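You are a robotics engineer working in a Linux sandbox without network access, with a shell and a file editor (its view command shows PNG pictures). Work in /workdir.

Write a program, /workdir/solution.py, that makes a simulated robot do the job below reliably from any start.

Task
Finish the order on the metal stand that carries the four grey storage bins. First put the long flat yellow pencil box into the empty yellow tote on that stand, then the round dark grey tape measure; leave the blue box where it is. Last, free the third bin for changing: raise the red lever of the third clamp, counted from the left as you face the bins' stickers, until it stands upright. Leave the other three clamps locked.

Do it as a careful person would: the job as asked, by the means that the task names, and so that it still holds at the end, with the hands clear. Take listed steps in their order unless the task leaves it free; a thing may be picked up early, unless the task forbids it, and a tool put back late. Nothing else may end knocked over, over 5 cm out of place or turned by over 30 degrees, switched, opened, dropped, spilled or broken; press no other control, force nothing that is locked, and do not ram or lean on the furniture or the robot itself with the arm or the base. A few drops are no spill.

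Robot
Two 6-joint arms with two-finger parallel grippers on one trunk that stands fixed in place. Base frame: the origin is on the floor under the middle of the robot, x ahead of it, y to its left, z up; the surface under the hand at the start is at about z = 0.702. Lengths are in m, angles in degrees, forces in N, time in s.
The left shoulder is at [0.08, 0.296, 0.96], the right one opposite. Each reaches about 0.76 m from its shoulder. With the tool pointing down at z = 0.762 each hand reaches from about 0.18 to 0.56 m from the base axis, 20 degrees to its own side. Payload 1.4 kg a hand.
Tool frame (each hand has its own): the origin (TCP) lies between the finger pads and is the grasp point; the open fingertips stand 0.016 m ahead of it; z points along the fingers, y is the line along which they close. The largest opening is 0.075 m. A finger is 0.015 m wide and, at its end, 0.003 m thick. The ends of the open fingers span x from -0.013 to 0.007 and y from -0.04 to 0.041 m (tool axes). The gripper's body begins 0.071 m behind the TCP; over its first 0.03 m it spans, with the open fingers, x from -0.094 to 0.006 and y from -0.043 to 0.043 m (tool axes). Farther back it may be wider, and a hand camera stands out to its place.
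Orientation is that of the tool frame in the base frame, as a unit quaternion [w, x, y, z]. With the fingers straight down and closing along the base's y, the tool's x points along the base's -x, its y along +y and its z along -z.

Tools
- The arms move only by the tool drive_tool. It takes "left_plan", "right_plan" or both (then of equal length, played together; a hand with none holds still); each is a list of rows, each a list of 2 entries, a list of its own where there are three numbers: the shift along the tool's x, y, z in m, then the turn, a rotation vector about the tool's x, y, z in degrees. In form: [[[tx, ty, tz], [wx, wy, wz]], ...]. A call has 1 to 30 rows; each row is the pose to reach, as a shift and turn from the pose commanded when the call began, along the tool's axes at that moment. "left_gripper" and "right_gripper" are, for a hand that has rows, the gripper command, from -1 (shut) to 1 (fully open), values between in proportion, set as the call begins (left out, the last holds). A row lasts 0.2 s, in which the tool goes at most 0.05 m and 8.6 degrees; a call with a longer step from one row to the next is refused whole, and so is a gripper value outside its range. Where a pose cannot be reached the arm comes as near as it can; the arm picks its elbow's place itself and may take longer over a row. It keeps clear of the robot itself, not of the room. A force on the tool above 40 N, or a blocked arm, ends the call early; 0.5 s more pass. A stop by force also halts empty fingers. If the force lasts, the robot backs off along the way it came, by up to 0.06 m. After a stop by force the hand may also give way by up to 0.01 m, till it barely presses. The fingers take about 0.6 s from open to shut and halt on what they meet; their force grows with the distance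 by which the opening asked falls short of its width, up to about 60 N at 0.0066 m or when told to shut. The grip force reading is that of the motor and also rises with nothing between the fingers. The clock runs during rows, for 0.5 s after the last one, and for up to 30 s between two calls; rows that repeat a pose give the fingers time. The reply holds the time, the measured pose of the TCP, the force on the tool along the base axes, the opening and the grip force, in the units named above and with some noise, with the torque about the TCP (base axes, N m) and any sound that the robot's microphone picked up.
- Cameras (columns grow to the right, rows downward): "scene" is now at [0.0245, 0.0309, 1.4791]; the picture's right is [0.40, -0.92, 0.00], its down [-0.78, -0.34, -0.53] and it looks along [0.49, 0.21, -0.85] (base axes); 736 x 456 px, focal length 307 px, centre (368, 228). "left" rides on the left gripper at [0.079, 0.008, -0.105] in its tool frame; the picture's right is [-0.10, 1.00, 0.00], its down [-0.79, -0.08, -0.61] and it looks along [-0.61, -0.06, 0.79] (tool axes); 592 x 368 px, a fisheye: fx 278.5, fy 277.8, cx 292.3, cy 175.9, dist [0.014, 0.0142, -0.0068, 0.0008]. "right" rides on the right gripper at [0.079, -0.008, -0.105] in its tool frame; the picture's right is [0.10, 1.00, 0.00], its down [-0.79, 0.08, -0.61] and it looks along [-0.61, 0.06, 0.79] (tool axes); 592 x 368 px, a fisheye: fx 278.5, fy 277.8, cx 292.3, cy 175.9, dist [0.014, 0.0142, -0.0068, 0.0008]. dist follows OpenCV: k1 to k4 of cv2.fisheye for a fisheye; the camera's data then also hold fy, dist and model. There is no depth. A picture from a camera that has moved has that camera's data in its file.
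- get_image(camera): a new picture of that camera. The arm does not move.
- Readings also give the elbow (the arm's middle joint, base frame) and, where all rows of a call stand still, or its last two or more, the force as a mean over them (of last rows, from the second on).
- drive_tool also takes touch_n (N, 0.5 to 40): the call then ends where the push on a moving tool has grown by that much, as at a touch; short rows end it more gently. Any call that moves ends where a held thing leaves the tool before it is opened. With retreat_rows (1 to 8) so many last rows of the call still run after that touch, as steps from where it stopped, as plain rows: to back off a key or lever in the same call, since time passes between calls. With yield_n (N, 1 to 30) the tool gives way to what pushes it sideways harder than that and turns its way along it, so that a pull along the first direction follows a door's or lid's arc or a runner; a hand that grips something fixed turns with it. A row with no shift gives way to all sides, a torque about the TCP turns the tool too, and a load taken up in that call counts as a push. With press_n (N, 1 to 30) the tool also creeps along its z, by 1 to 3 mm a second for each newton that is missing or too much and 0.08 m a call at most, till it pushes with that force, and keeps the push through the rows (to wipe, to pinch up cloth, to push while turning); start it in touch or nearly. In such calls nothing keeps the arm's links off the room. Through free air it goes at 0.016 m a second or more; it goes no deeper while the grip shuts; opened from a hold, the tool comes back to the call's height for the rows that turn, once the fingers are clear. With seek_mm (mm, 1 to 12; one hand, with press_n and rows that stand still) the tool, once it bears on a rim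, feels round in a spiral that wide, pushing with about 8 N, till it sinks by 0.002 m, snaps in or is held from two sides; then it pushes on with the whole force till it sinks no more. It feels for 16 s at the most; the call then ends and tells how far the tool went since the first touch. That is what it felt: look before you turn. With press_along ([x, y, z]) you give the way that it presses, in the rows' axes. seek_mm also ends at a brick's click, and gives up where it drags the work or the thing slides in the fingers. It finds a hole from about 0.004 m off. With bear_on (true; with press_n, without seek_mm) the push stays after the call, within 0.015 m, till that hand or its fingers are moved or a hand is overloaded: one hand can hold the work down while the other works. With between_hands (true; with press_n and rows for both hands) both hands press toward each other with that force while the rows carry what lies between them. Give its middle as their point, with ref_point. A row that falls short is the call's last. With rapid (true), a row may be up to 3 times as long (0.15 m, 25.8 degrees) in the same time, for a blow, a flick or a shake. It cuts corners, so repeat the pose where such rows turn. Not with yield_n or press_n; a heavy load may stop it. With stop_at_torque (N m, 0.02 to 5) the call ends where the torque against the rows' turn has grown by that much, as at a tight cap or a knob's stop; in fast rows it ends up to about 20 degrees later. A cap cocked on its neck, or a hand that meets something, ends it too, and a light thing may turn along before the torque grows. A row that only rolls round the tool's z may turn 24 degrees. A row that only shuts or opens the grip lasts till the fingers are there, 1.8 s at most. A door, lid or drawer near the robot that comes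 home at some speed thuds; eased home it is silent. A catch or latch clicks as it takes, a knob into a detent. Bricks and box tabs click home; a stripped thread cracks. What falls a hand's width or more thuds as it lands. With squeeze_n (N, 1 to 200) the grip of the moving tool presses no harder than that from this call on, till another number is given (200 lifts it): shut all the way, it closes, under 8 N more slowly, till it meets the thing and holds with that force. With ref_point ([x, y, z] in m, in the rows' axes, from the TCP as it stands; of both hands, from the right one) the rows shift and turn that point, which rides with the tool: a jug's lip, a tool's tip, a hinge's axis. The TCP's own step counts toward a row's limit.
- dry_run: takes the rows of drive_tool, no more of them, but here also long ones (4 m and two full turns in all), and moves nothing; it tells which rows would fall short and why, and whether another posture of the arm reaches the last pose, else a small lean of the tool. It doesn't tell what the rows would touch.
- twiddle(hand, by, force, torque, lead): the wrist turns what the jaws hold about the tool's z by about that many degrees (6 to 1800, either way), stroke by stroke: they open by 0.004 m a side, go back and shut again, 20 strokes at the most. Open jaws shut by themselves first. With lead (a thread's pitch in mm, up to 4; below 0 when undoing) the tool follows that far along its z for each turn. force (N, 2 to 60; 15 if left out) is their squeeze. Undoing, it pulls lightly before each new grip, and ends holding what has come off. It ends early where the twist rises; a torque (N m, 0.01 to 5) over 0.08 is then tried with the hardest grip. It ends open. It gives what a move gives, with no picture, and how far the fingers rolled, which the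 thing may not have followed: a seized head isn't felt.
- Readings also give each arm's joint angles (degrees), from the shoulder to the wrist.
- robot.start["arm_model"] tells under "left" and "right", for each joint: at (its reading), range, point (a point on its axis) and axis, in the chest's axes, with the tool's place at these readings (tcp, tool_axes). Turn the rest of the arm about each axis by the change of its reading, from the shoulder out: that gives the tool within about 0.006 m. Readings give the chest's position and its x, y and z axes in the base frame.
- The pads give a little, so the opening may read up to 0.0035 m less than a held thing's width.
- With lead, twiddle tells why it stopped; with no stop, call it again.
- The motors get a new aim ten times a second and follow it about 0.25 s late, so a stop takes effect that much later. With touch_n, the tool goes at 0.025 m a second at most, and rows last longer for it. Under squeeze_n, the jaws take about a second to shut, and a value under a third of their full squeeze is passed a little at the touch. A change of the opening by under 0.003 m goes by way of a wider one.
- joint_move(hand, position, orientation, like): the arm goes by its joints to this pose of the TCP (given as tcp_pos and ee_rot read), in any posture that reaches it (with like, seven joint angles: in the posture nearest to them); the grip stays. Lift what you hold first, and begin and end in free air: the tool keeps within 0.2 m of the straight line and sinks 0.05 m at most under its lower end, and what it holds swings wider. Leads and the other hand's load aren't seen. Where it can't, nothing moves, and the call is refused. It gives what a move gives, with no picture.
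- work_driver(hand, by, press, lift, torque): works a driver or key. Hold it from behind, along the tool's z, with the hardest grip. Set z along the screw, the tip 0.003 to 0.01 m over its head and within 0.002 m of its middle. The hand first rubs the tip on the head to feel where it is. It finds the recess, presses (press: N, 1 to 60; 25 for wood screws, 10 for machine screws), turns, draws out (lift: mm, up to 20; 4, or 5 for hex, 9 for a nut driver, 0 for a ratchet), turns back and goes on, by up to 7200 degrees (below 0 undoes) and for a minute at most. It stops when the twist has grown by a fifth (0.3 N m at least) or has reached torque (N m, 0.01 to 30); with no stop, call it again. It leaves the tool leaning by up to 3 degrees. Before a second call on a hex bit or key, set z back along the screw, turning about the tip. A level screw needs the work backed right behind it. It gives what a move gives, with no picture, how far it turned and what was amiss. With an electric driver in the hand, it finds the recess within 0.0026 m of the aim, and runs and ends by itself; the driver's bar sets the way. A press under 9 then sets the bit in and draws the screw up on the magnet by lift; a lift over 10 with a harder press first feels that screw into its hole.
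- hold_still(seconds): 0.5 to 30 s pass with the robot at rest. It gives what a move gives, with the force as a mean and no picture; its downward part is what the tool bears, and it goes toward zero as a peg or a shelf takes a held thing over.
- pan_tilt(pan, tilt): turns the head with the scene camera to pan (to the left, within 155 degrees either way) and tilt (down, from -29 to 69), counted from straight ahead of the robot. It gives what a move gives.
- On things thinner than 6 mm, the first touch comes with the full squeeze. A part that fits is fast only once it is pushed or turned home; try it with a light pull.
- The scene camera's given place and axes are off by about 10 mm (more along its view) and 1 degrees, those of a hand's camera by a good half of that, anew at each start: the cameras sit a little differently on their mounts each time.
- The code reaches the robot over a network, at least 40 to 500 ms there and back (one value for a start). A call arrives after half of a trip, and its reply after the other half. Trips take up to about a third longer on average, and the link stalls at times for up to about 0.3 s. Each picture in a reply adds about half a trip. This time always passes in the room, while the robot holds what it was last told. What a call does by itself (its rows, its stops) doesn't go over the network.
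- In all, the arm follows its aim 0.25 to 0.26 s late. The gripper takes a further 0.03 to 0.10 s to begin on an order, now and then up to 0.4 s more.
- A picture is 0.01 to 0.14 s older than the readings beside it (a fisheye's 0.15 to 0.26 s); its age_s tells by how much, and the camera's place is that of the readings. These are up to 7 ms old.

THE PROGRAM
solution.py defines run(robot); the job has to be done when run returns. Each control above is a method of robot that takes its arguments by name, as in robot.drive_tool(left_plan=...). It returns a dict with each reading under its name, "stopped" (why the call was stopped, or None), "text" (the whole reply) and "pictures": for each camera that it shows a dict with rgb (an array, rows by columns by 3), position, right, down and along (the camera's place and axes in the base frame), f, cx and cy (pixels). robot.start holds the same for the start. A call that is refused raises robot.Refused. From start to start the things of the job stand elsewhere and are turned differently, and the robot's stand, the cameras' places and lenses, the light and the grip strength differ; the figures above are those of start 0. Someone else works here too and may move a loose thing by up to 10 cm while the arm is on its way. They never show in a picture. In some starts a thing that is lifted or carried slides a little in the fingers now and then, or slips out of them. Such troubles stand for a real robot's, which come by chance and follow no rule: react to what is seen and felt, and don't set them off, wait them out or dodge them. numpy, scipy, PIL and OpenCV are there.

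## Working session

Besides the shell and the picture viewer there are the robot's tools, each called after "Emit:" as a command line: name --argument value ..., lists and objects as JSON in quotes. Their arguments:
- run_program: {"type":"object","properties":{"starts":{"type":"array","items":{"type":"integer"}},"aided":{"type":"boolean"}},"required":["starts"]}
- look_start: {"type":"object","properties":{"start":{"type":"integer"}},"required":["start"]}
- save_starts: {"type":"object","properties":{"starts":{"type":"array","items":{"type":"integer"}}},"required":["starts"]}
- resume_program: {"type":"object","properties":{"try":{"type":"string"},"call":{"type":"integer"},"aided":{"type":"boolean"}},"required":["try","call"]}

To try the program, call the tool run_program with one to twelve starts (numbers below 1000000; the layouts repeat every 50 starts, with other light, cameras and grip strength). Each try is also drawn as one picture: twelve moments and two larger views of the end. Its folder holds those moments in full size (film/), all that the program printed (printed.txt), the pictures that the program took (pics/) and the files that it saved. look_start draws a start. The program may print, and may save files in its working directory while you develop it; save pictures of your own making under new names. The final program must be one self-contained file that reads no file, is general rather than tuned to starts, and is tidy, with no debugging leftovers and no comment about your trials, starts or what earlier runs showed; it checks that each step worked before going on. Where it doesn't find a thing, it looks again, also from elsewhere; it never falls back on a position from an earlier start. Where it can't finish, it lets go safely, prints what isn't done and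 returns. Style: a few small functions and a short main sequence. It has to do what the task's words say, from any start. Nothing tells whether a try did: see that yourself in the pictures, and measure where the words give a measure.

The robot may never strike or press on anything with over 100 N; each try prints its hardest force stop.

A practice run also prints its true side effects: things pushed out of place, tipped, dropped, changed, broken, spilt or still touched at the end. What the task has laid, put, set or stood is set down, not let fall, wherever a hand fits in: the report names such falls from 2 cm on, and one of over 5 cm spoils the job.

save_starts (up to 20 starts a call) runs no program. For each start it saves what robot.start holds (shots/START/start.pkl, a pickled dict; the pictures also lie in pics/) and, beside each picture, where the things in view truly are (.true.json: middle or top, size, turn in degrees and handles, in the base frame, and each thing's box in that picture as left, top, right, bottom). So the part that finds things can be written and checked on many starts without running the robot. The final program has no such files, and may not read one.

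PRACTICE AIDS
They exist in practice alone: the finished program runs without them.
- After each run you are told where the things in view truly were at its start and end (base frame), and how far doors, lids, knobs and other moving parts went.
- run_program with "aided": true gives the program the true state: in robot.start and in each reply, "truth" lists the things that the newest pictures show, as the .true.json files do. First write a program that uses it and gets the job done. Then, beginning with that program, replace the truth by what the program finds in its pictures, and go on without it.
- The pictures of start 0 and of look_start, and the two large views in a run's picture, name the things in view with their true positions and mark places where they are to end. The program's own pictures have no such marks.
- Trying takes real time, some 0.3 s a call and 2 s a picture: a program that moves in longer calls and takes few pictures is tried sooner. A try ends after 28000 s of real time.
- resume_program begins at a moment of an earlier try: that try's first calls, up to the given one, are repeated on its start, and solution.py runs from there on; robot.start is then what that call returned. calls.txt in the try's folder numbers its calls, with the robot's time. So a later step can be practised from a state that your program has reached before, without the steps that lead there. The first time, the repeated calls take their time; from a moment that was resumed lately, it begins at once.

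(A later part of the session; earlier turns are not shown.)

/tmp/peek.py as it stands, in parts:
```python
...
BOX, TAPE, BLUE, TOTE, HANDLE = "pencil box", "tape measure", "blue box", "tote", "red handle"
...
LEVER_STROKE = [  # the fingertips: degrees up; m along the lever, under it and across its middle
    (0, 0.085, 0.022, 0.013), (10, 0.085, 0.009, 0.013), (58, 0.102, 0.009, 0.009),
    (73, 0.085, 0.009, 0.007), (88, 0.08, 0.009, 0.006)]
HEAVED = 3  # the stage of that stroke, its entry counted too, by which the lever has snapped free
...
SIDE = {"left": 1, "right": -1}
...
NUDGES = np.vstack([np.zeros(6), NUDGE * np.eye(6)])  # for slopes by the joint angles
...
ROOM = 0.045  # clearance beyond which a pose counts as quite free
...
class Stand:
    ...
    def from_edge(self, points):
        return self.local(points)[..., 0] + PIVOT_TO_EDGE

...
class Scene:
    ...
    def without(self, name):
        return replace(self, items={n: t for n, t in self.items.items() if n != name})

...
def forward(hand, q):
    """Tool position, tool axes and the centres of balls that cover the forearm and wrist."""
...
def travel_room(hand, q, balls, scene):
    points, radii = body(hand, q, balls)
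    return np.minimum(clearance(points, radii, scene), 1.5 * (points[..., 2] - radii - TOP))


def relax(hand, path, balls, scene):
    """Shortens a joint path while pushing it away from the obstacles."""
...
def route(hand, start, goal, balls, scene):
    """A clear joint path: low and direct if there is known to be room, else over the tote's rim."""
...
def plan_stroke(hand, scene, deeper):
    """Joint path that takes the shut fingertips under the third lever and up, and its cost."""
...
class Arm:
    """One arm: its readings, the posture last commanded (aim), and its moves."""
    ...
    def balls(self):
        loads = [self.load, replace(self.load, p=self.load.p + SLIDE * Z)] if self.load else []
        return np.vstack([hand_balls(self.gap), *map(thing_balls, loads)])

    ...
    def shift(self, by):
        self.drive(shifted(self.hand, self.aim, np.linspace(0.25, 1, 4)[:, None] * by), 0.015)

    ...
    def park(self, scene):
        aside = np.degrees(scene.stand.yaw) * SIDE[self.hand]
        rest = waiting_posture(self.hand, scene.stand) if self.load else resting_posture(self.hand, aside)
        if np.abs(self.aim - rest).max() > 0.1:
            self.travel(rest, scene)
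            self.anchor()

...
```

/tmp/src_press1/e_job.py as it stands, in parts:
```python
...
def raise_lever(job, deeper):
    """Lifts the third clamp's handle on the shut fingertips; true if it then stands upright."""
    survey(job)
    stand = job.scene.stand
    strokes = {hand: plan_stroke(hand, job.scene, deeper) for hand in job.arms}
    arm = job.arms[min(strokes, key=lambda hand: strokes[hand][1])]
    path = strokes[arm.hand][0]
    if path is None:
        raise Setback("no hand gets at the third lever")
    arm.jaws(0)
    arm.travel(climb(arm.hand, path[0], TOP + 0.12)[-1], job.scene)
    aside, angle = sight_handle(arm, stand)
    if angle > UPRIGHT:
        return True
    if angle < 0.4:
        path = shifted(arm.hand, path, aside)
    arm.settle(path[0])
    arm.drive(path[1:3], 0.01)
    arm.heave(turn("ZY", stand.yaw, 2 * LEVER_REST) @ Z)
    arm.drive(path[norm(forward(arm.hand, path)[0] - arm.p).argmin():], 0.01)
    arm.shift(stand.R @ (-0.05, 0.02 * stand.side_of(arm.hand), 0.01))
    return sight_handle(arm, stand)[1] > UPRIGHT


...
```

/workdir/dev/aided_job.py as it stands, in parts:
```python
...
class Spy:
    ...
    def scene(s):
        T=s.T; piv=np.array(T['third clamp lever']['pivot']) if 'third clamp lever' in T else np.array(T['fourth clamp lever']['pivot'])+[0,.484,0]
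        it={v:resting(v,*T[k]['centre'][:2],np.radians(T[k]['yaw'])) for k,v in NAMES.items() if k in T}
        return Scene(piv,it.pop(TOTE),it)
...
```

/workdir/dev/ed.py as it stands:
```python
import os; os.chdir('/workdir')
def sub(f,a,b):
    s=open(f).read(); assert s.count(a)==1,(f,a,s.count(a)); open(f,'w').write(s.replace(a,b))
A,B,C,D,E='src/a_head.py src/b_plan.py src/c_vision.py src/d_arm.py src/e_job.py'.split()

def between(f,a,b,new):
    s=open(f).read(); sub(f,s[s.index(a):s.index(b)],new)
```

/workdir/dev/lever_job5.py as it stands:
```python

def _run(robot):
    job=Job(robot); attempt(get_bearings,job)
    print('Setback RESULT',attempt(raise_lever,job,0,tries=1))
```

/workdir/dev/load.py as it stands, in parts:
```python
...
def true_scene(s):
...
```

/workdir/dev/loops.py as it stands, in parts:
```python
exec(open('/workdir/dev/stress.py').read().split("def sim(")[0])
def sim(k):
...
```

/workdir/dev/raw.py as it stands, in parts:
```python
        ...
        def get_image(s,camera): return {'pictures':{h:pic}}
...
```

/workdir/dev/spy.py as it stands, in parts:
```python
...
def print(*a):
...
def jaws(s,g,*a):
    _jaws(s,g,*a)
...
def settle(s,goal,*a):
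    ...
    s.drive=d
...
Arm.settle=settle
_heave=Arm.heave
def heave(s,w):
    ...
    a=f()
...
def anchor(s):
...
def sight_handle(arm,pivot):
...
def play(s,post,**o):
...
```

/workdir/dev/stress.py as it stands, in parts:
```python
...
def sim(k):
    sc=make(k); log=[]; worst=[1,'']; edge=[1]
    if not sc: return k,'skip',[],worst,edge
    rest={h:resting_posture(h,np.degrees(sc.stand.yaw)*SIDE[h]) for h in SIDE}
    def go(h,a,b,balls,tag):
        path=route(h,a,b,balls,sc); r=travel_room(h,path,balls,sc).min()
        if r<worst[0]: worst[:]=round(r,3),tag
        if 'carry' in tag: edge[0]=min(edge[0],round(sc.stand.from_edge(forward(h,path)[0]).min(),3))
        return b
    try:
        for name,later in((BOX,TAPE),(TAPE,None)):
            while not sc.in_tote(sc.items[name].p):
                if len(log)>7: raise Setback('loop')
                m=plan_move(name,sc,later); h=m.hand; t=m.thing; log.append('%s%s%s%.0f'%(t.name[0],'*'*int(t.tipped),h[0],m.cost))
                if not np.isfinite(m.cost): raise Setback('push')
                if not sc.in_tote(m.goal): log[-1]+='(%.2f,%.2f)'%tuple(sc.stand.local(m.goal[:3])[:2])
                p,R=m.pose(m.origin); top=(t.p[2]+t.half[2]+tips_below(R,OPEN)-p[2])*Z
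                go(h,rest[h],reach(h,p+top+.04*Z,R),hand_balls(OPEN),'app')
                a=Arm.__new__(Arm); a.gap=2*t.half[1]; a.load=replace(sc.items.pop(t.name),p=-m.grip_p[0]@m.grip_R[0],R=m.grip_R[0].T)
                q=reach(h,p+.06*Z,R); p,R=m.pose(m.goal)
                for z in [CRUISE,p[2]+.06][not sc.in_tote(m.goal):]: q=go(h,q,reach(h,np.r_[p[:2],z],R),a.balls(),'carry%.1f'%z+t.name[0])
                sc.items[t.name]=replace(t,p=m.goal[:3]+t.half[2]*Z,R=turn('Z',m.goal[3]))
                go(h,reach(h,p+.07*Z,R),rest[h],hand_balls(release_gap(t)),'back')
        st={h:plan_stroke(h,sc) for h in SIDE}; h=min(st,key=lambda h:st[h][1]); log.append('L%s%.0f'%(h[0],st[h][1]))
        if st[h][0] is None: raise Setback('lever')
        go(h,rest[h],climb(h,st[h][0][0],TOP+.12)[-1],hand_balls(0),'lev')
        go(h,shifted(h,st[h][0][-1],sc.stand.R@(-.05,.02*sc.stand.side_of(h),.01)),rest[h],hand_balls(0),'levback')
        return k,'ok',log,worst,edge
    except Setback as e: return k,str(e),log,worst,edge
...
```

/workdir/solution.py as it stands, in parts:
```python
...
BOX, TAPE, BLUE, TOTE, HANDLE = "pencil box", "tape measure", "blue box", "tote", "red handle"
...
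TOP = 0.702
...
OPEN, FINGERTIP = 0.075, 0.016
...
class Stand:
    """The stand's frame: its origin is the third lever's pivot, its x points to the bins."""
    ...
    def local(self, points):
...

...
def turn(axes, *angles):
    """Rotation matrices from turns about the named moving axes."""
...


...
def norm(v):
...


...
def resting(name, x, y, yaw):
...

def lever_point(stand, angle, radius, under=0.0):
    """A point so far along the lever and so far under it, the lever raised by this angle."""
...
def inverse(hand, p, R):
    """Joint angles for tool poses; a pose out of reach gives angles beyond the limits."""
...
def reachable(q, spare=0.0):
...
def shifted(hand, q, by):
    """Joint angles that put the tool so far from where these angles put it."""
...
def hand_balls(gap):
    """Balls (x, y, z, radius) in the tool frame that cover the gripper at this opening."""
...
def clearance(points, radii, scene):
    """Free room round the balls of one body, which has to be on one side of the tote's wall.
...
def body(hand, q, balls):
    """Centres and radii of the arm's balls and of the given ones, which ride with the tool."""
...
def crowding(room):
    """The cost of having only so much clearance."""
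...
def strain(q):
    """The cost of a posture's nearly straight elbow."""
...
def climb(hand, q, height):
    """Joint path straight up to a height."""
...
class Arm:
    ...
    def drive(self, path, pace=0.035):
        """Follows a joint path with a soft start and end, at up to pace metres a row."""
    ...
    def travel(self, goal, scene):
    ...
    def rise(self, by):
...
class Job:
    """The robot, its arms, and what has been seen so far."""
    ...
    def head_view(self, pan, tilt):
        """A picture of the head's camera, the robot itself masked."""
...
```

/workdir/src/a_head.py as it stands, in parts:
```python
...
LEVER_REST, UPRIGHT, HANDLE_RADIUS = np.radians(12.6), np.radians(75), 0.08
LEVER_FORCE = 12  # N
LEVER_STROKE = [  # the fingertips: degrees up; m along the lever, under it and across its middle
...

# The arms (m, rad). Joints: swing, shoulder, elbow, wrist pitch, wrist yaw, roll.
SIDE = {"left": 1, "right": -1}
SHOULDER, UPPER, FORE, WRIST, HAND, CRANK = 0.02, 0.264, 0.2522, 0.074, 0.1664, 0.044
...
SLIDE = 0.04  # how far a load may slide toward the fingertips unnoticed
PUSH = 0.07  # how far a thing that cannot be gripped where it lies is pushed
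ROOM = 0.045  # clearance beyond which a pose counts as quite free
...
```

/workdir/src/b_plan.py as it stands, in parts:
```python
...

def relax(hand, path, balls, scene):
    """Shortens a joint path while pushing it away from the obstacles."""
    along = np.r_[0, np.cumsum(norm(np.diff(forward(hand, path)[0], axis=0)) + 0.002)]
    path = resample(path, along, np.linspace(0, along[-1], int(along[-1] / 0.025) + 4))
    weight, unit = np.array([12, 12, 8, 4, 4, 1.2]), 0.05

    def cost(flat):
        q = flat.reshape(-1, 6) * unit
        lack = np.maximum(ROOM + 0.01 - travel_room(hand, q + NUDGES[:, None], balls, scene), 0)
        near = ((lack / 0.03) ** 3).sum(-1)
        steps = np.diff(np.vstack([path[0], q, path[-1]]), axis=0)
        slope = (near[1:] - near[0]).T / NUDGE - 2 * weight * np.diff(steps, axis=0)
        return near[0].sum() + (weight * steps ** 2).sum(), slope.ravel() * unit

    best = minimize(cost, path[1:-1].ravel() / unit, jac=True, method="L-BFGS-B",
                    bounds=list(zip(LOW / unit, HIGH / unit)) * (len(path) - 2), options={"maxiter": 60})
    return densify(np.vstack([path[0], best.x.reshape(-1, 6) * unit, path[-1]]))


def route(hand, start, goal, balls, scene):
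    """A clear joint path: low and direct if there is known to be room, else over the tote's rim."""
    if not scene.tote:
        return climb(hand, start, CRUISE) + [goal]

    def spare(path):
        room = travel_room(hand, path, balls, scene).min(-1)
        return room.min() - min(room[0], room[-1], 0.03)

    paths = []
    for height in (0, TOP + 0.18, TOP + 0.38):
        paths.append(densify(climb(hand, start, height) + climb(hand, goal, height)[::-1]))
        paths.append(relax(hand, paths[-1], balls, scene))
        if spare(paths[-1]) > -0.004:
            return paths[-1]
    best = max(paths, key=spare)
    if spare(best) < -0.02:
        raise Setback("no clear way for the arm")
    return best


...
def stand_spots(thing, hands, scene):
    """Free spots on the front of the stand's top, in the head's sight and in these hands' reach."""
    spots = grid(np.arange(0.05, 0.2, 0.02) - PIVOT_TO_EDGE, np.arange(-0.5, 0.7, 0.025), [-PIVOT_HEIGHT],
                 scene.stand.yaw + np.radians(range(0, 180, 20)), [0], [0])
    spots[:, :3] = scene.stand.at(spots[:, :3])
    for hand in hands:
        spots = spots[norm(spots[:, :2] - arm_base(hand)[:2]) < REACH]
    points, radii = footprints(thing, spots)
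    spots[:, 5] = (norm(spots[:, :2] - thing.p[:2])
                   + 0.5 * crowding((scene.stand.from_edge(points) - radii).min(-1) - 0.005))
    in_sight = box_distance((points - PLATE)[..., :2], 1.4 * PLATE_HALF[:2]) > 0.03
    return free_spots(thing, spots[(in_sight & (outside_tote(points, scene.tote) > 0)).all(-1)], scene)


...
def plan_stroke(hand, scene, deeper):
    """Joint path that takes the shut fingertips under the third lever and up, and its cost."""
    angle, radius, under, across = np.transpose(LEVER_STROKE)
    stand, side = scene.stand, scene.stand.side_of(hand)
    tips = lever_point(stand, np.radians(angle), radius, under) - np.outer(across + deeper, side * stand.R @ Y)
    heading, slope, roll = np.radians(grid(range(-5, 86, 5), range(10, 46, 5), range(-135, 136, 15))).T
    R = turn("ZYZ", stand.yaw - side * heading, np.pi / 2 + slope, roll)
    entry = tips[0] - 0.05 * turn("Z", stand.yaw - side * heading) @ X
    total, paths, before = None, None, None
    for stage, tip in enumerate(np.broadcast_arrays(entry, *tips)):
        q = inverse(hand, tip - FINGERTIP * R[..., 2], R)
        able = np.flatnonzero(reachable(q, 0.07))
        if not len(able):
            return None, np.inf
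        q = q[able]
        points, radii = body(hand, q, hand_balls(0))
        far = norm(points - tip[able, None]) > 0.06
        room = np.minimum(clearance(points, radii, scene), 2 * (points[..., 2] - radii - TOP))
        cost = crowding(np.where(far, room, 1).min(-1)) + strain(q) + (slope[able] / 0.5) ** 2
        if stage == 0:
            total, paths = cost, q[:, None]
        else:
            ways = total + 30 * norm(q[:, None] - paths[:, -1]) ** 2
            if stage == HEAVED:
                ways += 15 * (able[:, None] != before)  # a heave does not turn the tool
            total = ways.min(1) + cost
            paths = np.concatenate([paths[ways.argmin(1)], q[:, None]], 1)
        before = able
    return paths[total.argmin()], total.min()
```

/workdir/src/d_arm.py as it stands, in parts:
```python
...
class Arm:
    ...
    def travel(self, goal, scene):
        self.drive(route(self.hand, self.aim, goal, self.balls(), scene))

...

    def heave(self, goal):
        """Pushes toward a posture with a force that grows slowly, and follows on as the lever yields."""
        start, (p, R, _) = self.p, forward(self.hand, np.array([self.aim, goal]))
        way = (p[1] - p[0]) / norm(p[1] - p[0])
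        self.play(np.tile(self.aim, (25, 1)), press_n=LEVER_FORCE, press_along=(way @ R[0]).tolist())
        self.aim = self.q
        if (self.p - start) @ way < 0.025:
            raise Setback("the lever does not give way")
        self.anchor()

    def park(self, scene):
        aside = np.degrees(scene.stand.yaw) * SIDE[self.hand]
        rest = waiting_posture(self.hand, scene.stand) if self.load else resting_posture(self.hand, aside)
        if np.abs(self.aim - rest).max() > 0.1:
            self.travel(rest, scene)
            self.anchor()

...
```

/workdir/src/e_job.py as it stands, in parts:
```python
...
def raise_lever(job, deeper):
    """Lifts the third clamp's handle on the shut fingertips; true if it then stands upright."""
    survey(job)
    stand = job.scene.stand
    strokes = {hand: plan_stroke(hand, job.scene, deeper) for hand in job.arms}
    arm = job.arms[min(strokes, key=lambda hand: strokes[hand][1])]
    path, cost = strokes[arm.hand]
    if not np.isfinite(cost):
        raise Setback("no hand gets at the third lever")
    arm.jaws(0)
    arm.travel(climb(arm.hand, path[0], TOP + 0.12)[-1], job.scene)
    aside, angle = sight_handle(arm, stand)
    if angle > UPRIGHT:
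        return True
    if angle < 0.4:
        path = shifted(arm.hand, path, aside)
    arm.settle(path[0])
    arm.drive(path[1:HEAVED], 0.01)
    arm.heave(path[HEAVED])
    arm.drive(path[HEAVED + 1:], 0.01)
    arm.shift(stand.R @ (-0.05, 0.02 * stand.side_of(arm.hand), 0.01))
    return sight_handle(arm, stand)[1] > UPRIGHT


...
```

Emit:
resume_program --try "057_start280" --call 164 --aided true

```text
start 280: the program ran to its end; ended at 291 s after 2 calls; force stops 0; side effects: clamp is still touched; picture: runs/060_start280/film.png
truly, at the start (base frame, m): pencil box middle [0.544, -0.195, 0.714], turned 163.0 degrees; spare tote middle [0.609, 0.27, 0.822], turned 161.0 degrees; tape measure middle [0.5, -0.084, 0.735], turned 12.0 degrees; third clamp lever middle [0.69, -0.022, 0.743], turned to -0.0 degrees (shut 0.0, open 100.0); stationery box middle [0.479, -0.32, 0.724], turned -90.0 degrees; fourth clamp lever middle [0.69, -0.506, 0.743], turned to -0.0 degrees (shut 0.0, open 100.0)
truly, at the end (base frame, m): pencil box middle [0.612, 0.297, 0.718], turned -80.0 degrees; spare tote middle [0.609, 0.27, 0.822], turned 161.0 degrees; third clamp lever middle [0.69, -0.022, 0.743], turned to 0.0 degrees (shut 0.0, open 100.0); third clamp plunger middle [0.797, -0.022, 0.73], slid to 0.0004 (shut -0.001, open 0.024); third clamp tip middle [0.841, -0.022, 0.73], slid to 0.002 (shut 0.0, open 0.005); stationery box middle [0.479, -0.32, 0.724], turned -90.0 degrees; cotton pad box middle [0.985, 0.038, 0.81], turned -88.0 degrees; tissue box middle [0.995, -0.107, 0.808], turned -97.0 degrees
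truly, parts that move: third clamp lever turns from 0 (shut) to 100 (open) degrees: -0 at the start, -0 to -0 on the way, 0 at the end; fourth clamp lever turns from 0 (shut) to 100 (open) degrees: -0 at the start, -0 to -0 on the way, -0 at the end; third clamp plunger slides from -1 (shut) to 24 (open) mm: 0.4 at the start, 0.4 to 0.4 on the way, 0.4 at the end; third clamp tip slides from 0 (shut) to 5 (open) mm: 2 at the start, 2 to 2 on the way, 2 at the end
tip [-105.    6.   -1.] [ 31.  73.  74. -28.  -8. -72.] [-11.9, -1.9, -3.8] , tilt: [5.0, 52.1]
[0.0]
```

Emit:
resume_program --try "057_start286" --call 183 --aided true

```text
start 286: the program ran to its end; ended at 263 s after 2 calls; force stops 0; side effects: clamp is still touched; picture: runs/061_start286/film.png
truly, at the start (base frame, m): pencil box middle [0.538, -0.145, 0.714], turned 170.0 degrees; spare tote middle [0.56, 0.177, 0.822], turned 81.0 degrees; tape measure middle [0.488, -0.026, 0.735], turned -108.0 degrees; third clamp lever middle [0.69, -0.022, 0.743], turned to -0.0 degrees (shut 0.0, open 100.0); stationery box middle [0.52, -0.274, 0.724], turned -90.0 degrees; second clamp lever middle [0.69, 0.454, 0.743], turned to -0.0 degrees (shut 0.0, open 100.0)
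truly, at the end (base frame, m): pencil box middle [0.578, 0.179, 0.718], turned -177.0 degrees; spare tote middle [0.56, 0.177, 0.822], turned 81.0 degrees; third clamp lever middle [0.69, -0.022, 0.745], turned to 1.4 degrees (shut 0.0, open 100.0); third clamp plunger middle [0.797, -0.022, 0.73], slid to 0.0004 (shut -0.001, open 0.024); third clamp tip middle [0.841, -0.022, 0.73], slid to 0.0021 (shut 0.0, open 0.005); stationery box middle [0.52, -0.274, 0.724], turned -90.0 degrees; cotton pad box middle [0.985, 0.038, 0.81], turned -88.0 degrees; tissue box middle [0.995, -0.107, 0.808], turned -97.0 degrees
truly, parts that move: third clamp lever turns from 0 (shut) to 100 (open) degrees: -0 at the start, -0 to 1.4 on the way, 1.4 at the end; second clamp lever turns from 0 (shut) to 100 (open) degrees: -0 at the start, -0 to -0 on the way, -0 at the end; third clamp plunger slides from -1 (shut) to 24 (open) mm: 0.4 at the start, 0.4 to 0.4 on the way, 0.4 at the end; third clamp tip slides from 0 (shut) to 5 (open) mm: 2 at the start, 2 to 2.1 on the way, 2.1 at the end
tip [-114.   17.   -4.] [ 26.  70.  77. -24.  15. -77.] [0.8, 1.9, -1.0] , tilt: [4.9, 51.9]
stops so far: 1
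stopped in row 25 (right hand): the arm was blocked (hand on something outside); the commanded pose is now the measured one
[1.4]
```

```bash
cd /workdir && python - <<'EOF'
import cv2,numpy as np,glob
rows=[]
for r in ['059_start280','060_start280','061_start286']:
    s=cv2.imread(sorted(glob.glob(f'runs/{r}/pics/*scene.png'))[-1])[170:280,360:530]; h=cv2.imread(sorted(glob.glob(f'runs/{r}/pics/*right.png'))[-1])
    rows.append(np.hstack([cv2.resize(s,(568,368),interpolation=cv2.INTER_CUBIC),h]))
cv2.imwrite('/tmp/a.png',np.vstack(rows))
EOF
```

```text
(no output)
```

View /tmp/a.png

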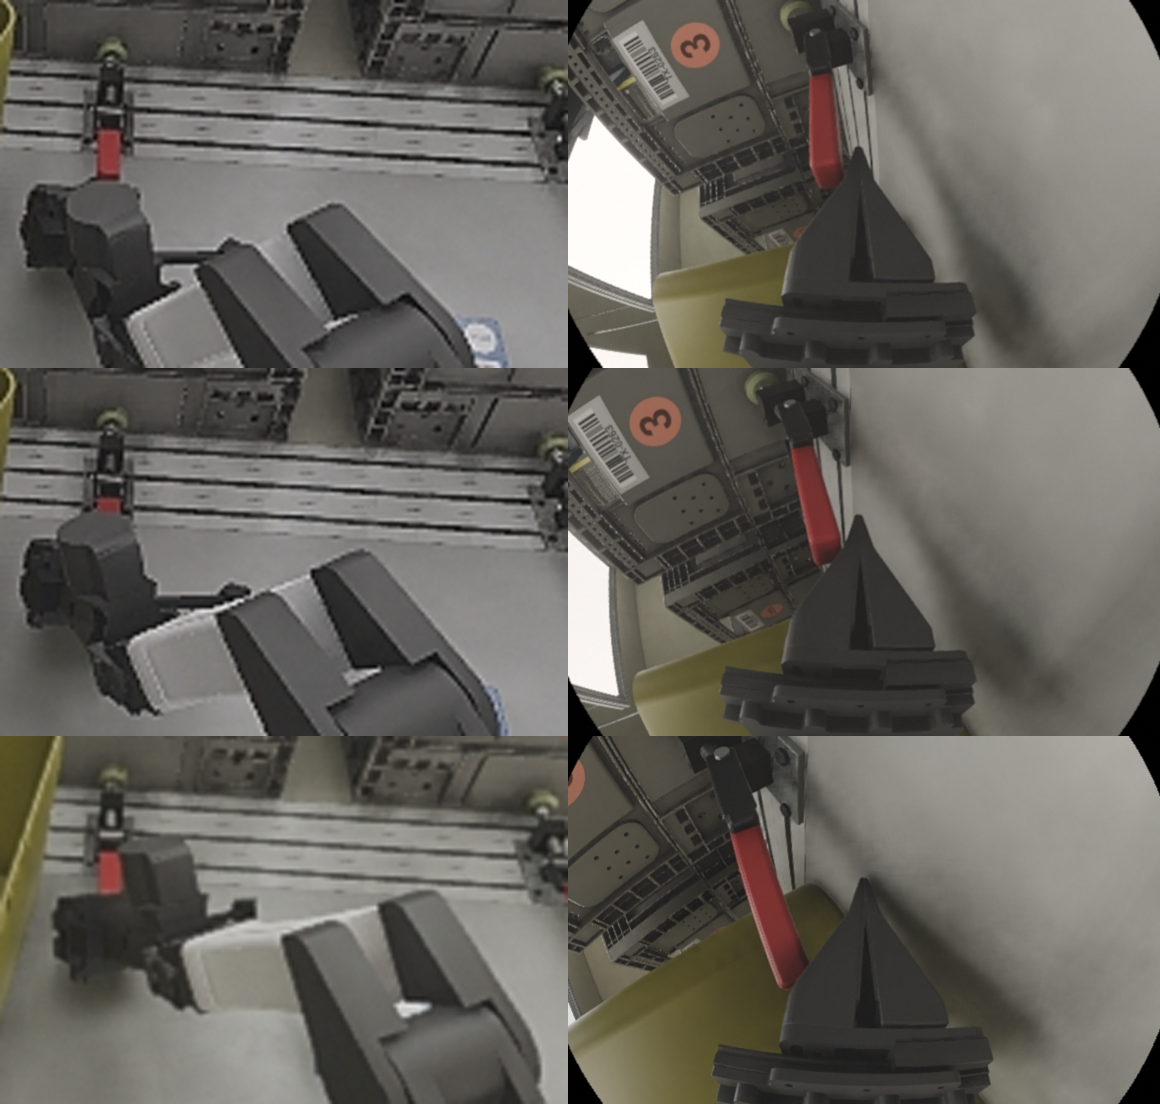

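```bash
cd /workdir && cat > dev/lever_job6.py <<'EOF'

def _run(robot):
    job=Job(robot); job.head_view(5,52); T=ST['T']
    stand=job.scene.stand=Stand(*(np.array(T['third clamp lever']['pivot'][:2])+(0,.002)),0); job.scene.tote=resting(TOTE,*T['spare tote']['centre'][:2],np.radians(T['spare tote']['yaw']))
    job.scene.items={BLUE:resting(BLUE,*T['stationery box']['centre'][:2],np.radians(T['stationery box']['yaw']))}
    arm=job.arms['right']; arm.anchor(); arm.jaws(0); h='right'
    def now(): robot.get_image(camera='right'); return T['third clamp lever']['now']
    for hd,sg,sl in CFG:
        roll=np.radians(np.arange(-135,136,15.)); R=turn('ZYZ',np.radians(hd),np.radians(90+sl),roll)
        def post(tip): return inverse(h,tip-FINGERTIP*R[...,2],R)
        t0=lever_point(stand,0.,.085,.022)+.01*Y; back=.05*turn('Z',np.radians(hd))@X
        cost=0
        for tip in(t0-back,t0):
            q=post(tip); pts,rad=body(h,q,hand_balls(0)); far=norm(pts-tip)>.06
            room=np.minimum(clearance(pts,rad,job.scene),2*(pts[...,2]-rad-TOP))
            cost=cost+np.where(reachable(q,.07)&(q[:,5]*sg>0),crowding(np.where(far,room,1).min(-1))+strain(q),np.inf)
        if cost.min()>8: print('X',hd,sg,sl,'none',cost.min()); continue
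        R=R[cost.argmin()]
        arm.travel(climb(h,post(t0-back),TOP+.12)[-1],job.scene); arm.anchor(); off,_=sight_handle(arm,stand)
        for r,a in AIMS:
            tips=lever_point(stand,np.radians([0,0,10.]),np.array([r]*3),np.array([.022,.022,.009]))+a*Y; tips[0]-=back
            path=shifted(h,inverse(h,tips-FINGERTIP*R[:,2],np.array([R]*3)),off); res=[]
            for tilt in TILTS:
                arm.settle(path[0],.003); arm.drive(path[1:],.01); w=turn('Y',np.radians(tilt))@Z; n=0
                try:
                    for H in range(8,80,6):
                        arm.play(shifted(h,path[2],w*H/1000)[None]); n=now()
                        z=stand.local(arm.p+FINGERTIP*arm.R[:,2])[2]
                        if n>.15 or z>.035: break
                    res.append(f'{tilt}:{H}({n})'+'miss'*int(z>.035))
                    arm.drive(path[::-1],.02)
                except Setback: res.append(f'{tilt}:{H}B'); arm.drive(path[1::-1],.02); arm.anchor()
                if n>20: print('X',hd,sg,sl,r,a,*res); return
            print('X',hd,sg,sl,np.degrees(path[2]).round(),r,a,*res)
        arm.rise(.08)
CFG=[(20,-1,15),(40,-1,15),(55,-1,15),(40,1,15),(55,1,15),(70,1,15),(55,1,25)]; AIMS=[(.085,.013),(.093,.006)]; TILTS=(-15,0,25)
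EOF
cat src/[a-e]_*.py dev/spy.py dev/lever_job6.py > solution.py
```

```text
(no output)
```

Emit:
resume_program --try "057_start280" --call 149 --aided true

```text
start 280: the program crashed; ended at 262 s after 5 calls; force stops 0; side effects: none; picture: runs/062_start280/film.png
truly, at the start (base frame, m): pencil box middle [0.544, -0.195, 0.714], turned 163.0 degrees; spare tote middle [0.609, 0.27, 0.822], turned 161.0 degrees; tape measure middle [0.5, -0.084, 0.735], turned 12.0 degrees; third clamp lever middle [0.69, -0.022, 0.743], turned to -0.0 degrees (shut 0.0, open 100.0); stationery box middle [0.479, -0.32, 0.724], turned -90.0 degrees; fourth clamp lever middle [0.69, -0.506, 0.743], turned to -0.0 degrees (shut 0.0, open 100.0)
truly, at the end (base frame, m): pencil box middle [0.612, 0.297, 0.718], turned -80.0 degrees; spare tote middle [0.609, 0.27, 0.822], turned 161.0 degrees; third clamp lever middle [0.69, -0.022, 0.743], turned to -0.0 degrees (shut 0.0, open 100.0)
truly, parts that move: third clamp lever turns from 0 (shut) to 100 (open) degrees: -0 at the start, -0 to -0 on the way, -0 at the end; fourth clamp lever turns from 0 (shut) to 100 (open) degrees: -0 at the start, -0 to -0 on the way, -0 at the end; third clamp plunger slides from -1 (shut) to 24 (open) mm: 0.4 at the start, 0.4 to 0.4 on the way, 0.4 at the end; third clamp tip slides from 0 (shut) to 5 (open) mm: 2 at the start, 2 to 2 on the way, 2 at the end; fourth clamp plunger slides from -1 (shut) to 24 (open) mm: 0.4 at the start, 0.4 to 0.4 on the way, 0.4 at the end; fourth clamp tip slides from 0 (shut) to 5 (open) mm: 2 at the start, 2 to 2 on the way, 2 at the end
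Traceback (most recent call last):
  File "solution.py", line 1432, in run
    _run1(real)
    ~~~~~^^^^^^
  File "solution.py", line 1422, in run
    try: _run(Spy(real))
         ~~~~^^^^^^^^^^^
  File "solution.py", line 1448, in _run
    job.scene.items={BLUE:resting(BLUE,*T['stationery box']['centre'][:2],np.radians(T['stationery box']['yaw']))}
                                        ~^^^^^^^^^^^^^^^^^^
KeyError: 'stationery box'
```

```bash
cd /workdir; grep -E " X |HANDLE" runs/062_*/out.txt | sed 's/  */ /g' | cut -c1-200
```

```text
(no output)
```

```bash
cd /workdir && sed -i "s/^    job.scene.items={BLUE.*/    job.scene.items={BLUE:resting(BLUE,.479,-.32,1.57)}/" dev/lever_job6.py; cat src/[a-e]_*.py dev/spy.py dev/lever_job6.py > solution.py
```

```text
(no output)
```

Emit:
resume_program --try "057_start280" --call 149 --aided true

```text
start 280: the program ran to its end; ended at 351 s after 77 calls; force stops 0; side effects: none; picture: runs/063_start280/film.png
truly, at the start (base frame, m): pencil box middle [0.544, -0.195, 0.714], turned 163.0 degrees; spare tote middle [0.609, 0.27, 0.822], turned 161.0 degrees; tape measure middle [0.5, -0.084, 0.735], turned 12.0 degrees; third clamp lever middle [0.69, -0.022, 0.743], turned to -0.0 degrees (shut 0.0, open 100.0); stationery box middle [0.479, -0.32, 0.724], turned -90.0 degrees; fourth clamp lever middle [0.69, -0.506, 0.743], turned to -0.0 degrees (shut 0.0, open 100.0)
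truly, at the end (base frame, m): pencil box middle [0.612, 0.297, 0.718], turned -80.0 degrees; spare tote middle [0.609, 0.27, 0.822], turned 161.0 degrees; third clamp lever middle [0.69, -0.022, 0.743], turned to -0.0 degrees (shut 0.0, open 100.0); third clamp plunger middle [0.797, -0.022, 0.73], slid to 0.0004 (shut -0.001, open 0.024); third clamp tip middle [0.841, -0.022, 0.73], slid to 0.002 (shut 0.0, open 0.005); stationery box middle [0.479, -0.32, 0.724], turned -90.0 degrees; tissue box middle [0.995, -0.107, 0.807], turned -97.0 degrees; cotton pad box middle [0.985, 0.038, 0.81], turned -88.0 degrees; fourth clamp lever middle [0.69, -0.506, 0.743], turned to -0.0 degrees (shut 0.0, open 100.0)
truly, parts that move: third clamp lever turns from 0 (shut) to 100 (open) degrees: -0 at the start, -0 to 2.5 on the way, -0 at the end; fourth clamp lever turns from 0 (shut) to 100 (open) degrees: -0 at the start, -0 to -0 on the way, -0 at the end; third clamp plunger slides from -1 (shut) to 24 (open) mm: 0.4 at the start, 0.3 to 0.4 on the way, 0.4 at the end; third clamp tip slides from 0 (shut) to 5 (open) mm: 2 at the start, 2 to 2.1 on the way, 2 at the end
```

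```bash
cd /workdir; grep -E " X |HANDLE" runs/063_*/out.txt | sed 's/  */ /g' | cut -c1-200
```

```text
 266 X 20 -1 15 none 10.37562764908657
 266 X 40 -1 15 none 10.375627649086372
 266 X 55 -1 15 none 10.37562764908627
 266 X 40 1 15 none 10.375627649086171
 266 X 55 1 15 none 10.375627649086072
 266 X 70 1 15 none inf
 274 HANDLE [-1. -4. -3.] -3 true -0.0
 312 X 55 1 25 [ 13. 83. 51. -12. 37. 69.] 0.085 0.013 -15:26(1.6) 0:20(0.2) 25:32(0.9)
 349 X 55 1 25 [ 13. 80. 57. -14. 38. 69.] 0.093 0.006 -15:26(0.2) 0:26(2.5) 25:26(0.2)
```

```bash
cd /workdir && sed -i "s/^CFG=.*; AIMS/CFG=[(20,-1,25),(40,-1,25),(55,-1,25),(25,1,25),(40,1,25)]; AIMS/" dev/lever_job6.py; cat src/[a-e]_*.py dev/spy.py dev/lever_job6.py > solution.py
```

```text
(no output)
```

Emit:
resume_program --try "057_start280" --call 149 --aided true

```text
start 280: the program crashed; ended at 508 s after 240 calls; force stops 1, the hardest at 40 N; side effects: none; picture: runs/064_start280/film.png
truly, at the start (base frame, m): pencil box middle [0.544, -0.195, 0.714], turned 163.0 degrees; spare tote middle [0.609, 0.27, 0.822], turned 161.0 degrees; tape measure middle [0.5, -0.084, 0.735], turned 12.0 degrees; third clamp lever middle [0.69, -0.022, 0.743], turned to -0.0 degrees (shut 0.0, open 100.0); stationery box middle [0.479, -0.32, 0.724], turned -90.0 degrees; fourth clamp lever middle [0.69, -0.506, 0.743], turned to -0.0 degrees (shut 0.0, open 100.0)
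truly, at the end (base frame, m): pencil box middle [0.612, 0.297, 0.718], turned -80.0 degrees; spare tote middle [0.609, 0.27, 0.822], turned 161.0 degrees; third clamp lever middle [0.69, -0.022, 0.743], turned to -0.0 degrees (shut 0.0, open 100.0); third clamp plunger middle [0.797, -0.022, 0.73], slid to 0.0004 (shut -0.001, open 0.024); third clamp tip middle [0.841, -0.022, 0.73], slid to 0.002 (shut 0.0, open 0.005); stationery box middle [0.479, -0.32, 0.724], turned -90.0 degrees; cotton pad box middle [0.985, 0.038, 0.81], turned -88.0 degrees; tissue box middle [0.995, -0.107, 0.807], turned -97.0 degrees
truly, parts that move: third clamp lever turns from 0 (shut) to 100 (open) degrees: -0 at the start, -0 to 1.7 on the way, -0 at the end; fourth clamp lever turns from 0 (shut) to 100 (open) degrees: -0 at the start, -0 to -0 on the way, -0 at the end; third clamp plunger slides from -1 (shut) to 24 (open) mm: 0.4 at the start, 0.4 to 0.4 on the way, 0.4 at the end; third clamp tip slides from 0 (shut) to 5 (open) mm: 2 at the start, 2 to 2.1 on the way, 2 at the end
Traceback (most recent call last):
  File "solution.py", line 1432, in run
    _run1(real)
    ~~~~~^^^^^^
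  File "solution.py", line 1422, in run
    try: _run(Spy(real))
         ~~~~^^^^^^^^^^^
  File "solution.py", line 1467, in _run
    arm.settle(path[0],.003); arm.drive(path[1:],.01); w=turn('Y',np.radians(tilt))@Z; n=0
                              ~~~~~~~~~^^^^^^^^^^^^^^
  File "solution.py", line 970, in drive
    self.play(part)
    ~~~~~~~~~^^^^^^
  File "solution.py", line 1437, in play
    try: _play(s,post,**o)
         ~~~~~^^^^^^^^^^^^
  File "solution.py", line 958, in play
    raise Setback(reply["stopped"] or f"the {self.hand} arm fell short")
<run_path>.Setback: stopped in row 5 (right hand): the force on the tool passed its limit at 40 N (the readings are from after the stop); the commanded pose is now the measured one
```

```bash
cd /workdir; grep -E " X |HANDLE" runs/064_*/out.txt | sed 's/  */ /g' | cut -c1-200
```

```text
 274 HANDLE [ 3. -6. -3.] -4 true -0.0
 326 X 20 -1 25 [ 32. 73. 76. -33. -11. -85.] 0.085 0.013 -15:44(1.1) 0:32(0.3) 25:56(0.7)
 376 X 20 -1 25 [ 31. 71. 80. -35. -10. -85.] 0.093 0.006 -15:38(-0.0)miss 0:38(0.8) 25:50(1.2)
 381 HANDLE [ 5. -5. -3.] -1 true -0.0
 432 X 40 -1 25 [ 25. 71. 80. -36. 13. -96.] 0.085 0.013 -15:38(0.2) 0:32(0.6) 25:56(1.6)
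 482 X 40 -1 25 [ 25. 69. 84. -37. 14. -97.] 0.093 0.006 -15:44(-0.0)miss 0:38(0.5) 25:56(0.4)
 487 HANDLE [ 4. -3. -3.] 1 true -0.0
```

```bash
cd /workdir && cp -r src /tmp/src_press2 && cat > /tmp/e.py <<'EOF'
exec(open('/workdir/dev/ed.py').read())
between(A,'LEVER_FORCE =','\n# The arms (m, rad)','''# The fingertips' way: degrees up; m along the lever, under it and past its middle. They first lift
# straight up, since the soft wrist would else slide in toward the pivot, then sweep the whole arc.
LEVER_LIFT = [(0, 0.085, 0.022, 0.012), (10, 0.085, 0.009, 0.012), (30, 0.103, 0.009, 0.012),
              (46, 0.139, 0.009, 0.012)]
LEVER_SWEEP = [(22, 0.09, 0.009, 0.012), (44, 0.088, 0.009, 0.01), (66, 0.08, 0.009, 0.008),
               (88, 0.08, 0.009, 0.006)]
''')
sub(B,'np.transpose(LEVER_STROKE)','np.transpose(LEVER_LIFT + LEVER_SWEEP)')
s=open(B).read()
s=s[:s.index('    total, paths, before =')]+'''    awkward = (slope / 0.5) ** 2 + 0.7 * np.cos(heading) ** 2
    total, paths = np.zeros(1), None
    for tip in np.broadcast_arrays(entry, *tips):
        q = inverse(hand, tip - FINGERTIP * R[..., 2], R)
        able = reachable(q, 0.07)
        q = q[able]
        points, radii = body(hand, q, hand_balls(0))
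        far = norm(points - tip[able, None]) > 0.06
        room = np.minimum(clearance(points, radii, scene), 2 * (points[..., 2] - radii - TOP))
        cost = crowding(np.where(far, room, 1).min(-1)) + strain(q) + awkward[able]
        q, cost = q[np.isfinite(cost)], cost[np.isfinite(cost)]
        if not len(q):
            return None, np.inf
        if paths is None:
            total, paths = cost, q[:, None]
            continue
        ways = total + 30 * norm(q[:, None] - paths[:, -1]) ** 2
        total = ways.min(1) + cost
        paths = np.concatenate([paths[ways.argmin(1)], q[:, None]], 1)
    return paths[total.argmin()], total.min()
'''
open(B,'w').write(s)
between(D,'    def heave(self','    def park(self','')
between(E,'    arm.drive(path[1:HEAVED]','    arm.shift(stand.R @ (-0.05','''    for part in np.split(path[1:], [len(LEVER_LIFT)]):
        arm.drive(part, 0.01)
''')
sub(E,'''    path, cost = strokes[arm.hand]
    if not np.isfinite(cost):''','''    path = strokes[arm.hand][0]
    if path is None:''')
between('dev/spy.py','_heave=Arm.heave','_ji=Job','''_drive=Arm.drive
def drive(s,path,pace=.035):
    if pace!=.01 or traceback.extract_stack()[-2].name!='raise_lever': return _drive(s,path,pace)
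    sc=ST['job'].scene
    try: return _drive(s,path,pace)
    finally: s.robot.get_image(camera=s.hand); print('  HEAVE',s.hand[0],np.degrees(path[1]).round(),(sc.stand.local(s.p+FINGERTIP*s.R[:,2])*1000).round(),np.degrees(s.q).round(),ST['T']['third clamp lever']['now'])
Arm.drive=drive
''')
EOF
python /tmp/e.py; cat > dev/t24.py <<'EOF'
exec(open('/workdir/dev/load.py').read())
seen=set()
for k in range(50):
    sc=true_scene(k)
    sc=sc.without(BOX).without(TAPE)
    st={h:plan_stroke(h,sc,0) for h in SIDE}; h=min(st,key=lambda h:st[h][1]); path=st[h][0]
    if path is None: print(k,'NONE'); continue
    z=forward(h,path)[1][...,2]@sc.stand.R
    B=hand_balls(0)[[0,1,2,3,4,8,9,13,14]]
    o=' '.join(map(str,[h[0],'hd',np.degrees(np.arctan2(z[:,1],z[:,0])).round().astype(int)[[0,2,4,8]],'sl',np.degrees(np.arcsin(-z[:,2])).round().astype(int)[[0,1,2,3,4,8]],'roll %.0f'%np.degrees(path[2,5]),'minelbow %.0f'%np.degrees(path[:,2].min())]))
    if o not in seen: print(k,'%.0f'%st[h][1],o,'room %.0f'%(1000*clearance(*body(h,path,B),sc).min()))
    seen.add(o)
EOF
python dev/t24.py | sed 's/  */ /g'
```

```text
0 14 r hd [55 55 65 40] sl [25 20 20 15 10 10] roll 51 minelbow 41 room 54
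1 13 r hd [65 65 75 50] sl [25 20 20 15 10 10] roll 51 minelbow 50 room 56
3 11 r hd [65 65 75 55] sl [25 25 20 15 10 15] roll 62 minelbow 71 room 51
4 15 r hd [55 50 60 35] sl [25 20 20 15 10 10] roll 58 minelbow 45 room 35
7 11 r hd [70 70 80 60] sl [25 25 20 15 10 15] roll 62 minelbow 60 room 42
8 13 r hd [65 65 75 50] sl [25 20 20 15 10 10] roll 47 minelbow 56 room 56
12 14 r hd [60 55 65 35] sl [25 25 20 15 10 15] roll 70 minelbow 42 room 54
16 18 r hd [60 55 65 35] sl [25 20 20 15 10 10] roll 58 minelbow 37 room 31
17 12 r hd [60 60 70 50] sl [25 25 20 15 10 15] roll 61 minelbow 55 room 56
24 22 r hd [65 65 70 40] sl [25 20 15 10 10 10] roll 37 minelbow 40 room 22
28 11 r hd [60 60 70 55] sl [25 25 20 15 10 10] roll 62 minelbow 74 room 53
30 16 r hd [60 55 60 30] sl [25 20 15 10 10 10] roll 62 minelbow 42 room 54
31 18 r hd [60 55 65 35] sl [25 20 20 15 10 10] roll 58 minelbow 40 room 31
35 16 r hd [60 55 60 30] sl [25 20 15 10 10 10] roll 62 minelbow 43 room 37
44 13 r hd [60 65 70 55] sl [25 25 20 15 10 10] roll 50 minelbow 121 room 53
48 12 r hd [65 70 75 60] sl [25 20 15 10 10 10] roll 48 minelbow 68 room 27
49 11 r hd [70 70 80 60] sl [25 25 20 15 10 15] roll 57 minelbow 64 room 39
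```

```bash
cd /workdir && cat > /tmp/e.py <<'EOF'
exec(open('/workdir/dev/ed.py').read())
sub(A,'PUSH = 0.07','TUMBLE = 0.17  # how far a thing that slips out of the fingers may roll\nPUSH = 0.07')
open(A,'a').write('''

def brink(places, stand):
    """The cost of holding a thing where it could tumble off the stand."""
    return (np.maximum(TUMBLE - stand.from_edge(places), 0) / 0.07) ** 2
''')
sub(B,'''def relax(hand, path, balls, scene):
    """Shortens a joint path while pushing it away from the obstacles."""''','''def relax(hand, path, balls, scene, laden):
    """Shortens a joint path while pushing it away from the obstacles, and a load from the stand's edge."""''')
sub(B,'''        lack = np.maximum(ROOM + 0.01 - travel_room(hand, q + NUDGES[:, None], balls, scene), 0)
        near = ((lack / 0.03) ** 3).sum(-1)
''','''        nudged = q + NUDGES[:, None]
        lack = np.maximum(ROOM + 0.01 - travel_room(hand, nudged, balls, scene), 0)
        near = ((lack / 0.03) ** 3).sum(-1) + 0.15 * laden * brink(forward(hand, nudged)[0], scene.stand)
''')
sub(B,'def route(hand, start, goal, balls, scene):','def route(hand, start, goal, balls, scene, laden):')
sub(B,'relax(hand, paths[-1], balls, scene)','relax(hand, paths[-1], balls, scene, laden)')
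sub(D,'self.balls(), scene))','self.balls(), scene, bool(self.load)))')
sub(B,'''(norm(spots[:, :2] - thing.p[:2])
''','''(norm(spots[:, :2] - thing.p[:2]) + (thing.name == TAPE) * brink(spots[:, :3], scene.stand)
''')
sub('dev/stress.py',"route(h,a,b,balls,sc)","route(h,a,b,balls,sc,'carry' in tag)")
sub('dev/stress.py',"plan_stroke(h,sc)","plan_stroke(h,sc,0)")
sub('dev/stress.py',"tuple(sc.stand.local(m.goal[:3])[:2])","(sc.stand.from_edge(m.goal[:3]),sc.stand.local(m.goal[:3])[1])")
sub('dev/stress.py',"if 'carry' in tag: edge","if 'carry' in tag and tag[-1]=='t': edge")
EOF
python /tmp/e.py; time python dev/stress.py 0 50
```

```text
50 ok of 50
0 ok tr0(0.17,-0.40) pr7(0.09,0.03) pl2 tr7(0.15,0.03) tl3 Lr14 0.027 carry0.8p edge 0.099
1 ok pr6(0.19,-0.05) pl2 tl4 Lr13 0.02 back edge 0.076
2 ok tr1(0.15,-0.50) pr7(0.07,-0.02) pl3 tr11(0.09,-0.02) tl6 Lr14 0.0 carry0.8t edge 0.09
3 ok pl6 tl2 Lr11 0.019 carry0.8p edge 0.034
4 ok pr7 tl6 Lr15 0.01 carry0.8p edge 0.114
5 ok pr5(0.13,0.08) pl2 tl4 Lr13 0.025 carry0.8t edge 0.117
6 ok pr9(0.13,-0.05) pl2 tl3 Lr13 -0.025 carry0.8p edge 0.034
7 ok pr6(0.09,-0.07) pl3 tl1 Lr11 0.029 carry1.0p edge 0.157
8 ok pr8(0.07,-0.07) pl2 tr6(0.09,-0.02) tl1 Lr13 0.018 carry0.8p edge 0.09
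9 ok pr9(0.19,-0.02) pl5 tl2 Lr11 0.024 carry1.0p edge 0.1
10 ok tr1(0.17,-0.50) pr8(0.11,-0.07) pl5 tr8(0.13,-0.07) tl4 Lr13 0.0 carry0.8t edge 0.127
11 ok pr6(0.13,0.05) pl2 tr6(0.11,0.05) tl1 Lr13 0.015 carry0.8t edge 0.11
12 ok tr0(0.17,-0.40) pr8(0.13,0.00) pl4 tr7(0.13,-0.02) tl4 Lr14 0.0 carry0.8t edge 0.099
13 ok pr5(0.15,0.08) pl2 tl4 Lr13 0.03 carry0.8p edge 0.073
14 ok pr7(0.15,-0.12) pl3 tl1 Lr13 0.019 carry0.8p edge 0.046
15 ok pr5(0.11,0.08) pl2 tl5 Lr13 0.019 carry1.0p edge 0.109
16 ok pr15(0.09,-0.05) pl7 tr7(0.13,-0.07) tl4 Lr18 0.025 carry0.8t edge 0.129
17 ok pl5 tr6(0.09,0.03) tl1 Lr12 -0.005 carry0.8p edge 0.023
18 ok pr9(0.13,0.00) pl4 tr8(0.11,0.00) tl4 Lr14 0.019 carry0.8p edge 0.11
19 ok pl6 tr17(0.13,0.00) tl7 Lr14 0.006 carry0.8t edge 0.13
20 ok pr6(0.17,0.00) pl3 tl2 Lr13 -0.021 carry0.8p edge 0.06
21 ok tr0(0.17,-0.42) pr10(0.13,-0.05) pl7 tr10(0.13,-0.05) tl7 Lr14 0.009 carry0.8t edge 0.108
22 ok pr5(0.09,-0.02) pl2 tr7(0.07,-0.02) tl1 Lr13 0.024 app edge 0.07
23 ok pr6(0.11,0.05) pl2 tl1 Lr14 0.015 carry0.8t edge 0.052
24 ok pr4 tr6 Lr22 0.015 carry0.8t edge 0.086
25 ok pr6(0.07,0.10) pl2 tr6(0.09,0.03) tl1 Lr12 0.025 carry0.8t edge 0.09
26 ok tr0(0.17,-0.40) pr8(0.09,0.03) pl4 tr9(0.07,0.10) tl3 Lr14 0.018 carry0.8t edge 0.07
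27 ok tr1(0.17,-0.40) pr7(0.13,-0.02) pl3 tr8(0.13,-0.05) tl4 Lr14 0.019 carry0.8p edge 0.084
28 ok pr2 tr7 Lr11 -0.011 carry1.0t edge 0.194
29 ok pr5(0.09,-0.02) pl2 tr5(0.13,-0.02) tl1 Lr11 0.025 carry0.8t edge 0.13
30 ok pr9(0.13,0.05) pl4 tl2 Lr16 0.025 carry0.8t edge 0.13
31 ok pl5 tr8(0.11,-0.10) tl4 Lr18 0.0 carry0.8t edge 0.11
32 ok pr8 tl1 Lr13 0.003 carry0.8p edge 0.098
33 ok pl3 tl1 Lr13 0.01 carry1.0p edge 0.123
34 ok tr1(0.19,-0.35) pr8(0.09,-0.02) pl5 tr6(0.11,-0.05) tl2 Lr12 0.01 carry0.8p edge 0.059
35 ok tr2(0.17,-0.37) pr10(0.13,-0.10) pl5 tr10(0.13,-0.07) tl7 Lr16 -0.011 carry0.8p edge 0.118
36 ok pr10(0.07,-0.10) pl4 tl7 Lr16 0.001 carry1.0p edge 0.084
37 ok pr8(0.11,-0.05) pl4 tl5 Lr12 0.019 carry0.8p edge 0.094
38 ok pr5(0.13,0.03) pl2 tr9(0.07,-0.02) tl1 Lr13 -0.025 carry0.8p edge 0.07
39 ok pr8(0.13,-0.05) pl4 tr5(0.13,0.10) tl1 Lr14 0.019 carry0.8p edge 0.093
40 ok pr5 tr6(0.09,-0.02) tl1 Lr13 0.019 carry0.8p edge 0.081
41 ok pr3 tl6 Lr11 0.011 carry0.8t edge 0.095
42 ok pr7(0.13,0.00) pl3 tl6 Lr12 0.0 carry0.8t edge 0.048
43 ok pr5(0.13,0.13) pl2 tr5(0.13,0.13) tl1 Lr12 0.015 carry0.8t edge 0.066
44 ok pr5 tr1 Lr13 0.015 carry0.8t edge 0.065
45 ok pr8 tl4 Lr11 0.022 back edge 0.082
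46 ok pl3 tl1 Lr11 0.023 carry0.8p edge 0.04
47 ok pr9(0.07,-0.10) pl4 tl7 Lr16 0.015 carry1.0p edge 0.153
48 ok pr6 tr3 Lr12 0.009 carry0.8t edge 0.125
49 ok pr2 tr3 Lr11 0.029 back edge 0.148
real	6m25.658s
user	11m37.697s
sys	0m53.566s
```

```bash
cd /workdir && cat > dev/t27.py <<'EOF'
import sys; sys.argv=['x','0','0']
exec(open('/workdir/dev/stress.py').read().split("if __name__")[0])
TUMBLE=-1
for k,res,log,w,e in Pool(2).map(sim,[2,6,10,19,20,28,35,38],1): print(k,res,*log,*w,'edge',*e)
EOF
python dev/t27.py; cat src/[a-e]_*.py dev/spy.py dev/lever_job5.py > solution.py
```

```text
2 ok tr0(0.07,-0.20) pr8(0.11,-0.02) pl4 tr9(0.07,0.00) tl6 Lr14 0.004 carry0.8t edge 0.058
6 ok pr9(0.13,-0.05) pl2 tl3 Lr13 -0.026 carry0.8p edge 0.034
10 ok tr0(0.09,-0.50) pr8(0.11,-0.07) pl5 tr7(0.07,-0.02) tl2 Lr13 0.024 carry0.8p edge 0.07
19 ok pl6 tr16(0.07,0.03) tl3 Lr14 0.009 carry0.8t edge 0.07
20 ok pr6(0.17,0.00) pl3 tl2 Lr13 -0.021 carry0.8p edge 0.06
28 ok pr2 tr7 Lr11 -0.011 carry1.0t edge 0.194
35 ok tr2(0.09,-0.35) pr10(0.13,-0.10) pl5 tr10(0.07,-0.15) tl7 Lr16 -0.011 carry0.8p edge 0.065
38 ok pr5(0.13,0.03) pl2 tr7(0.07,-0.02) tl1 Lr13 -0.028 carry0.8p edge 0.07
```

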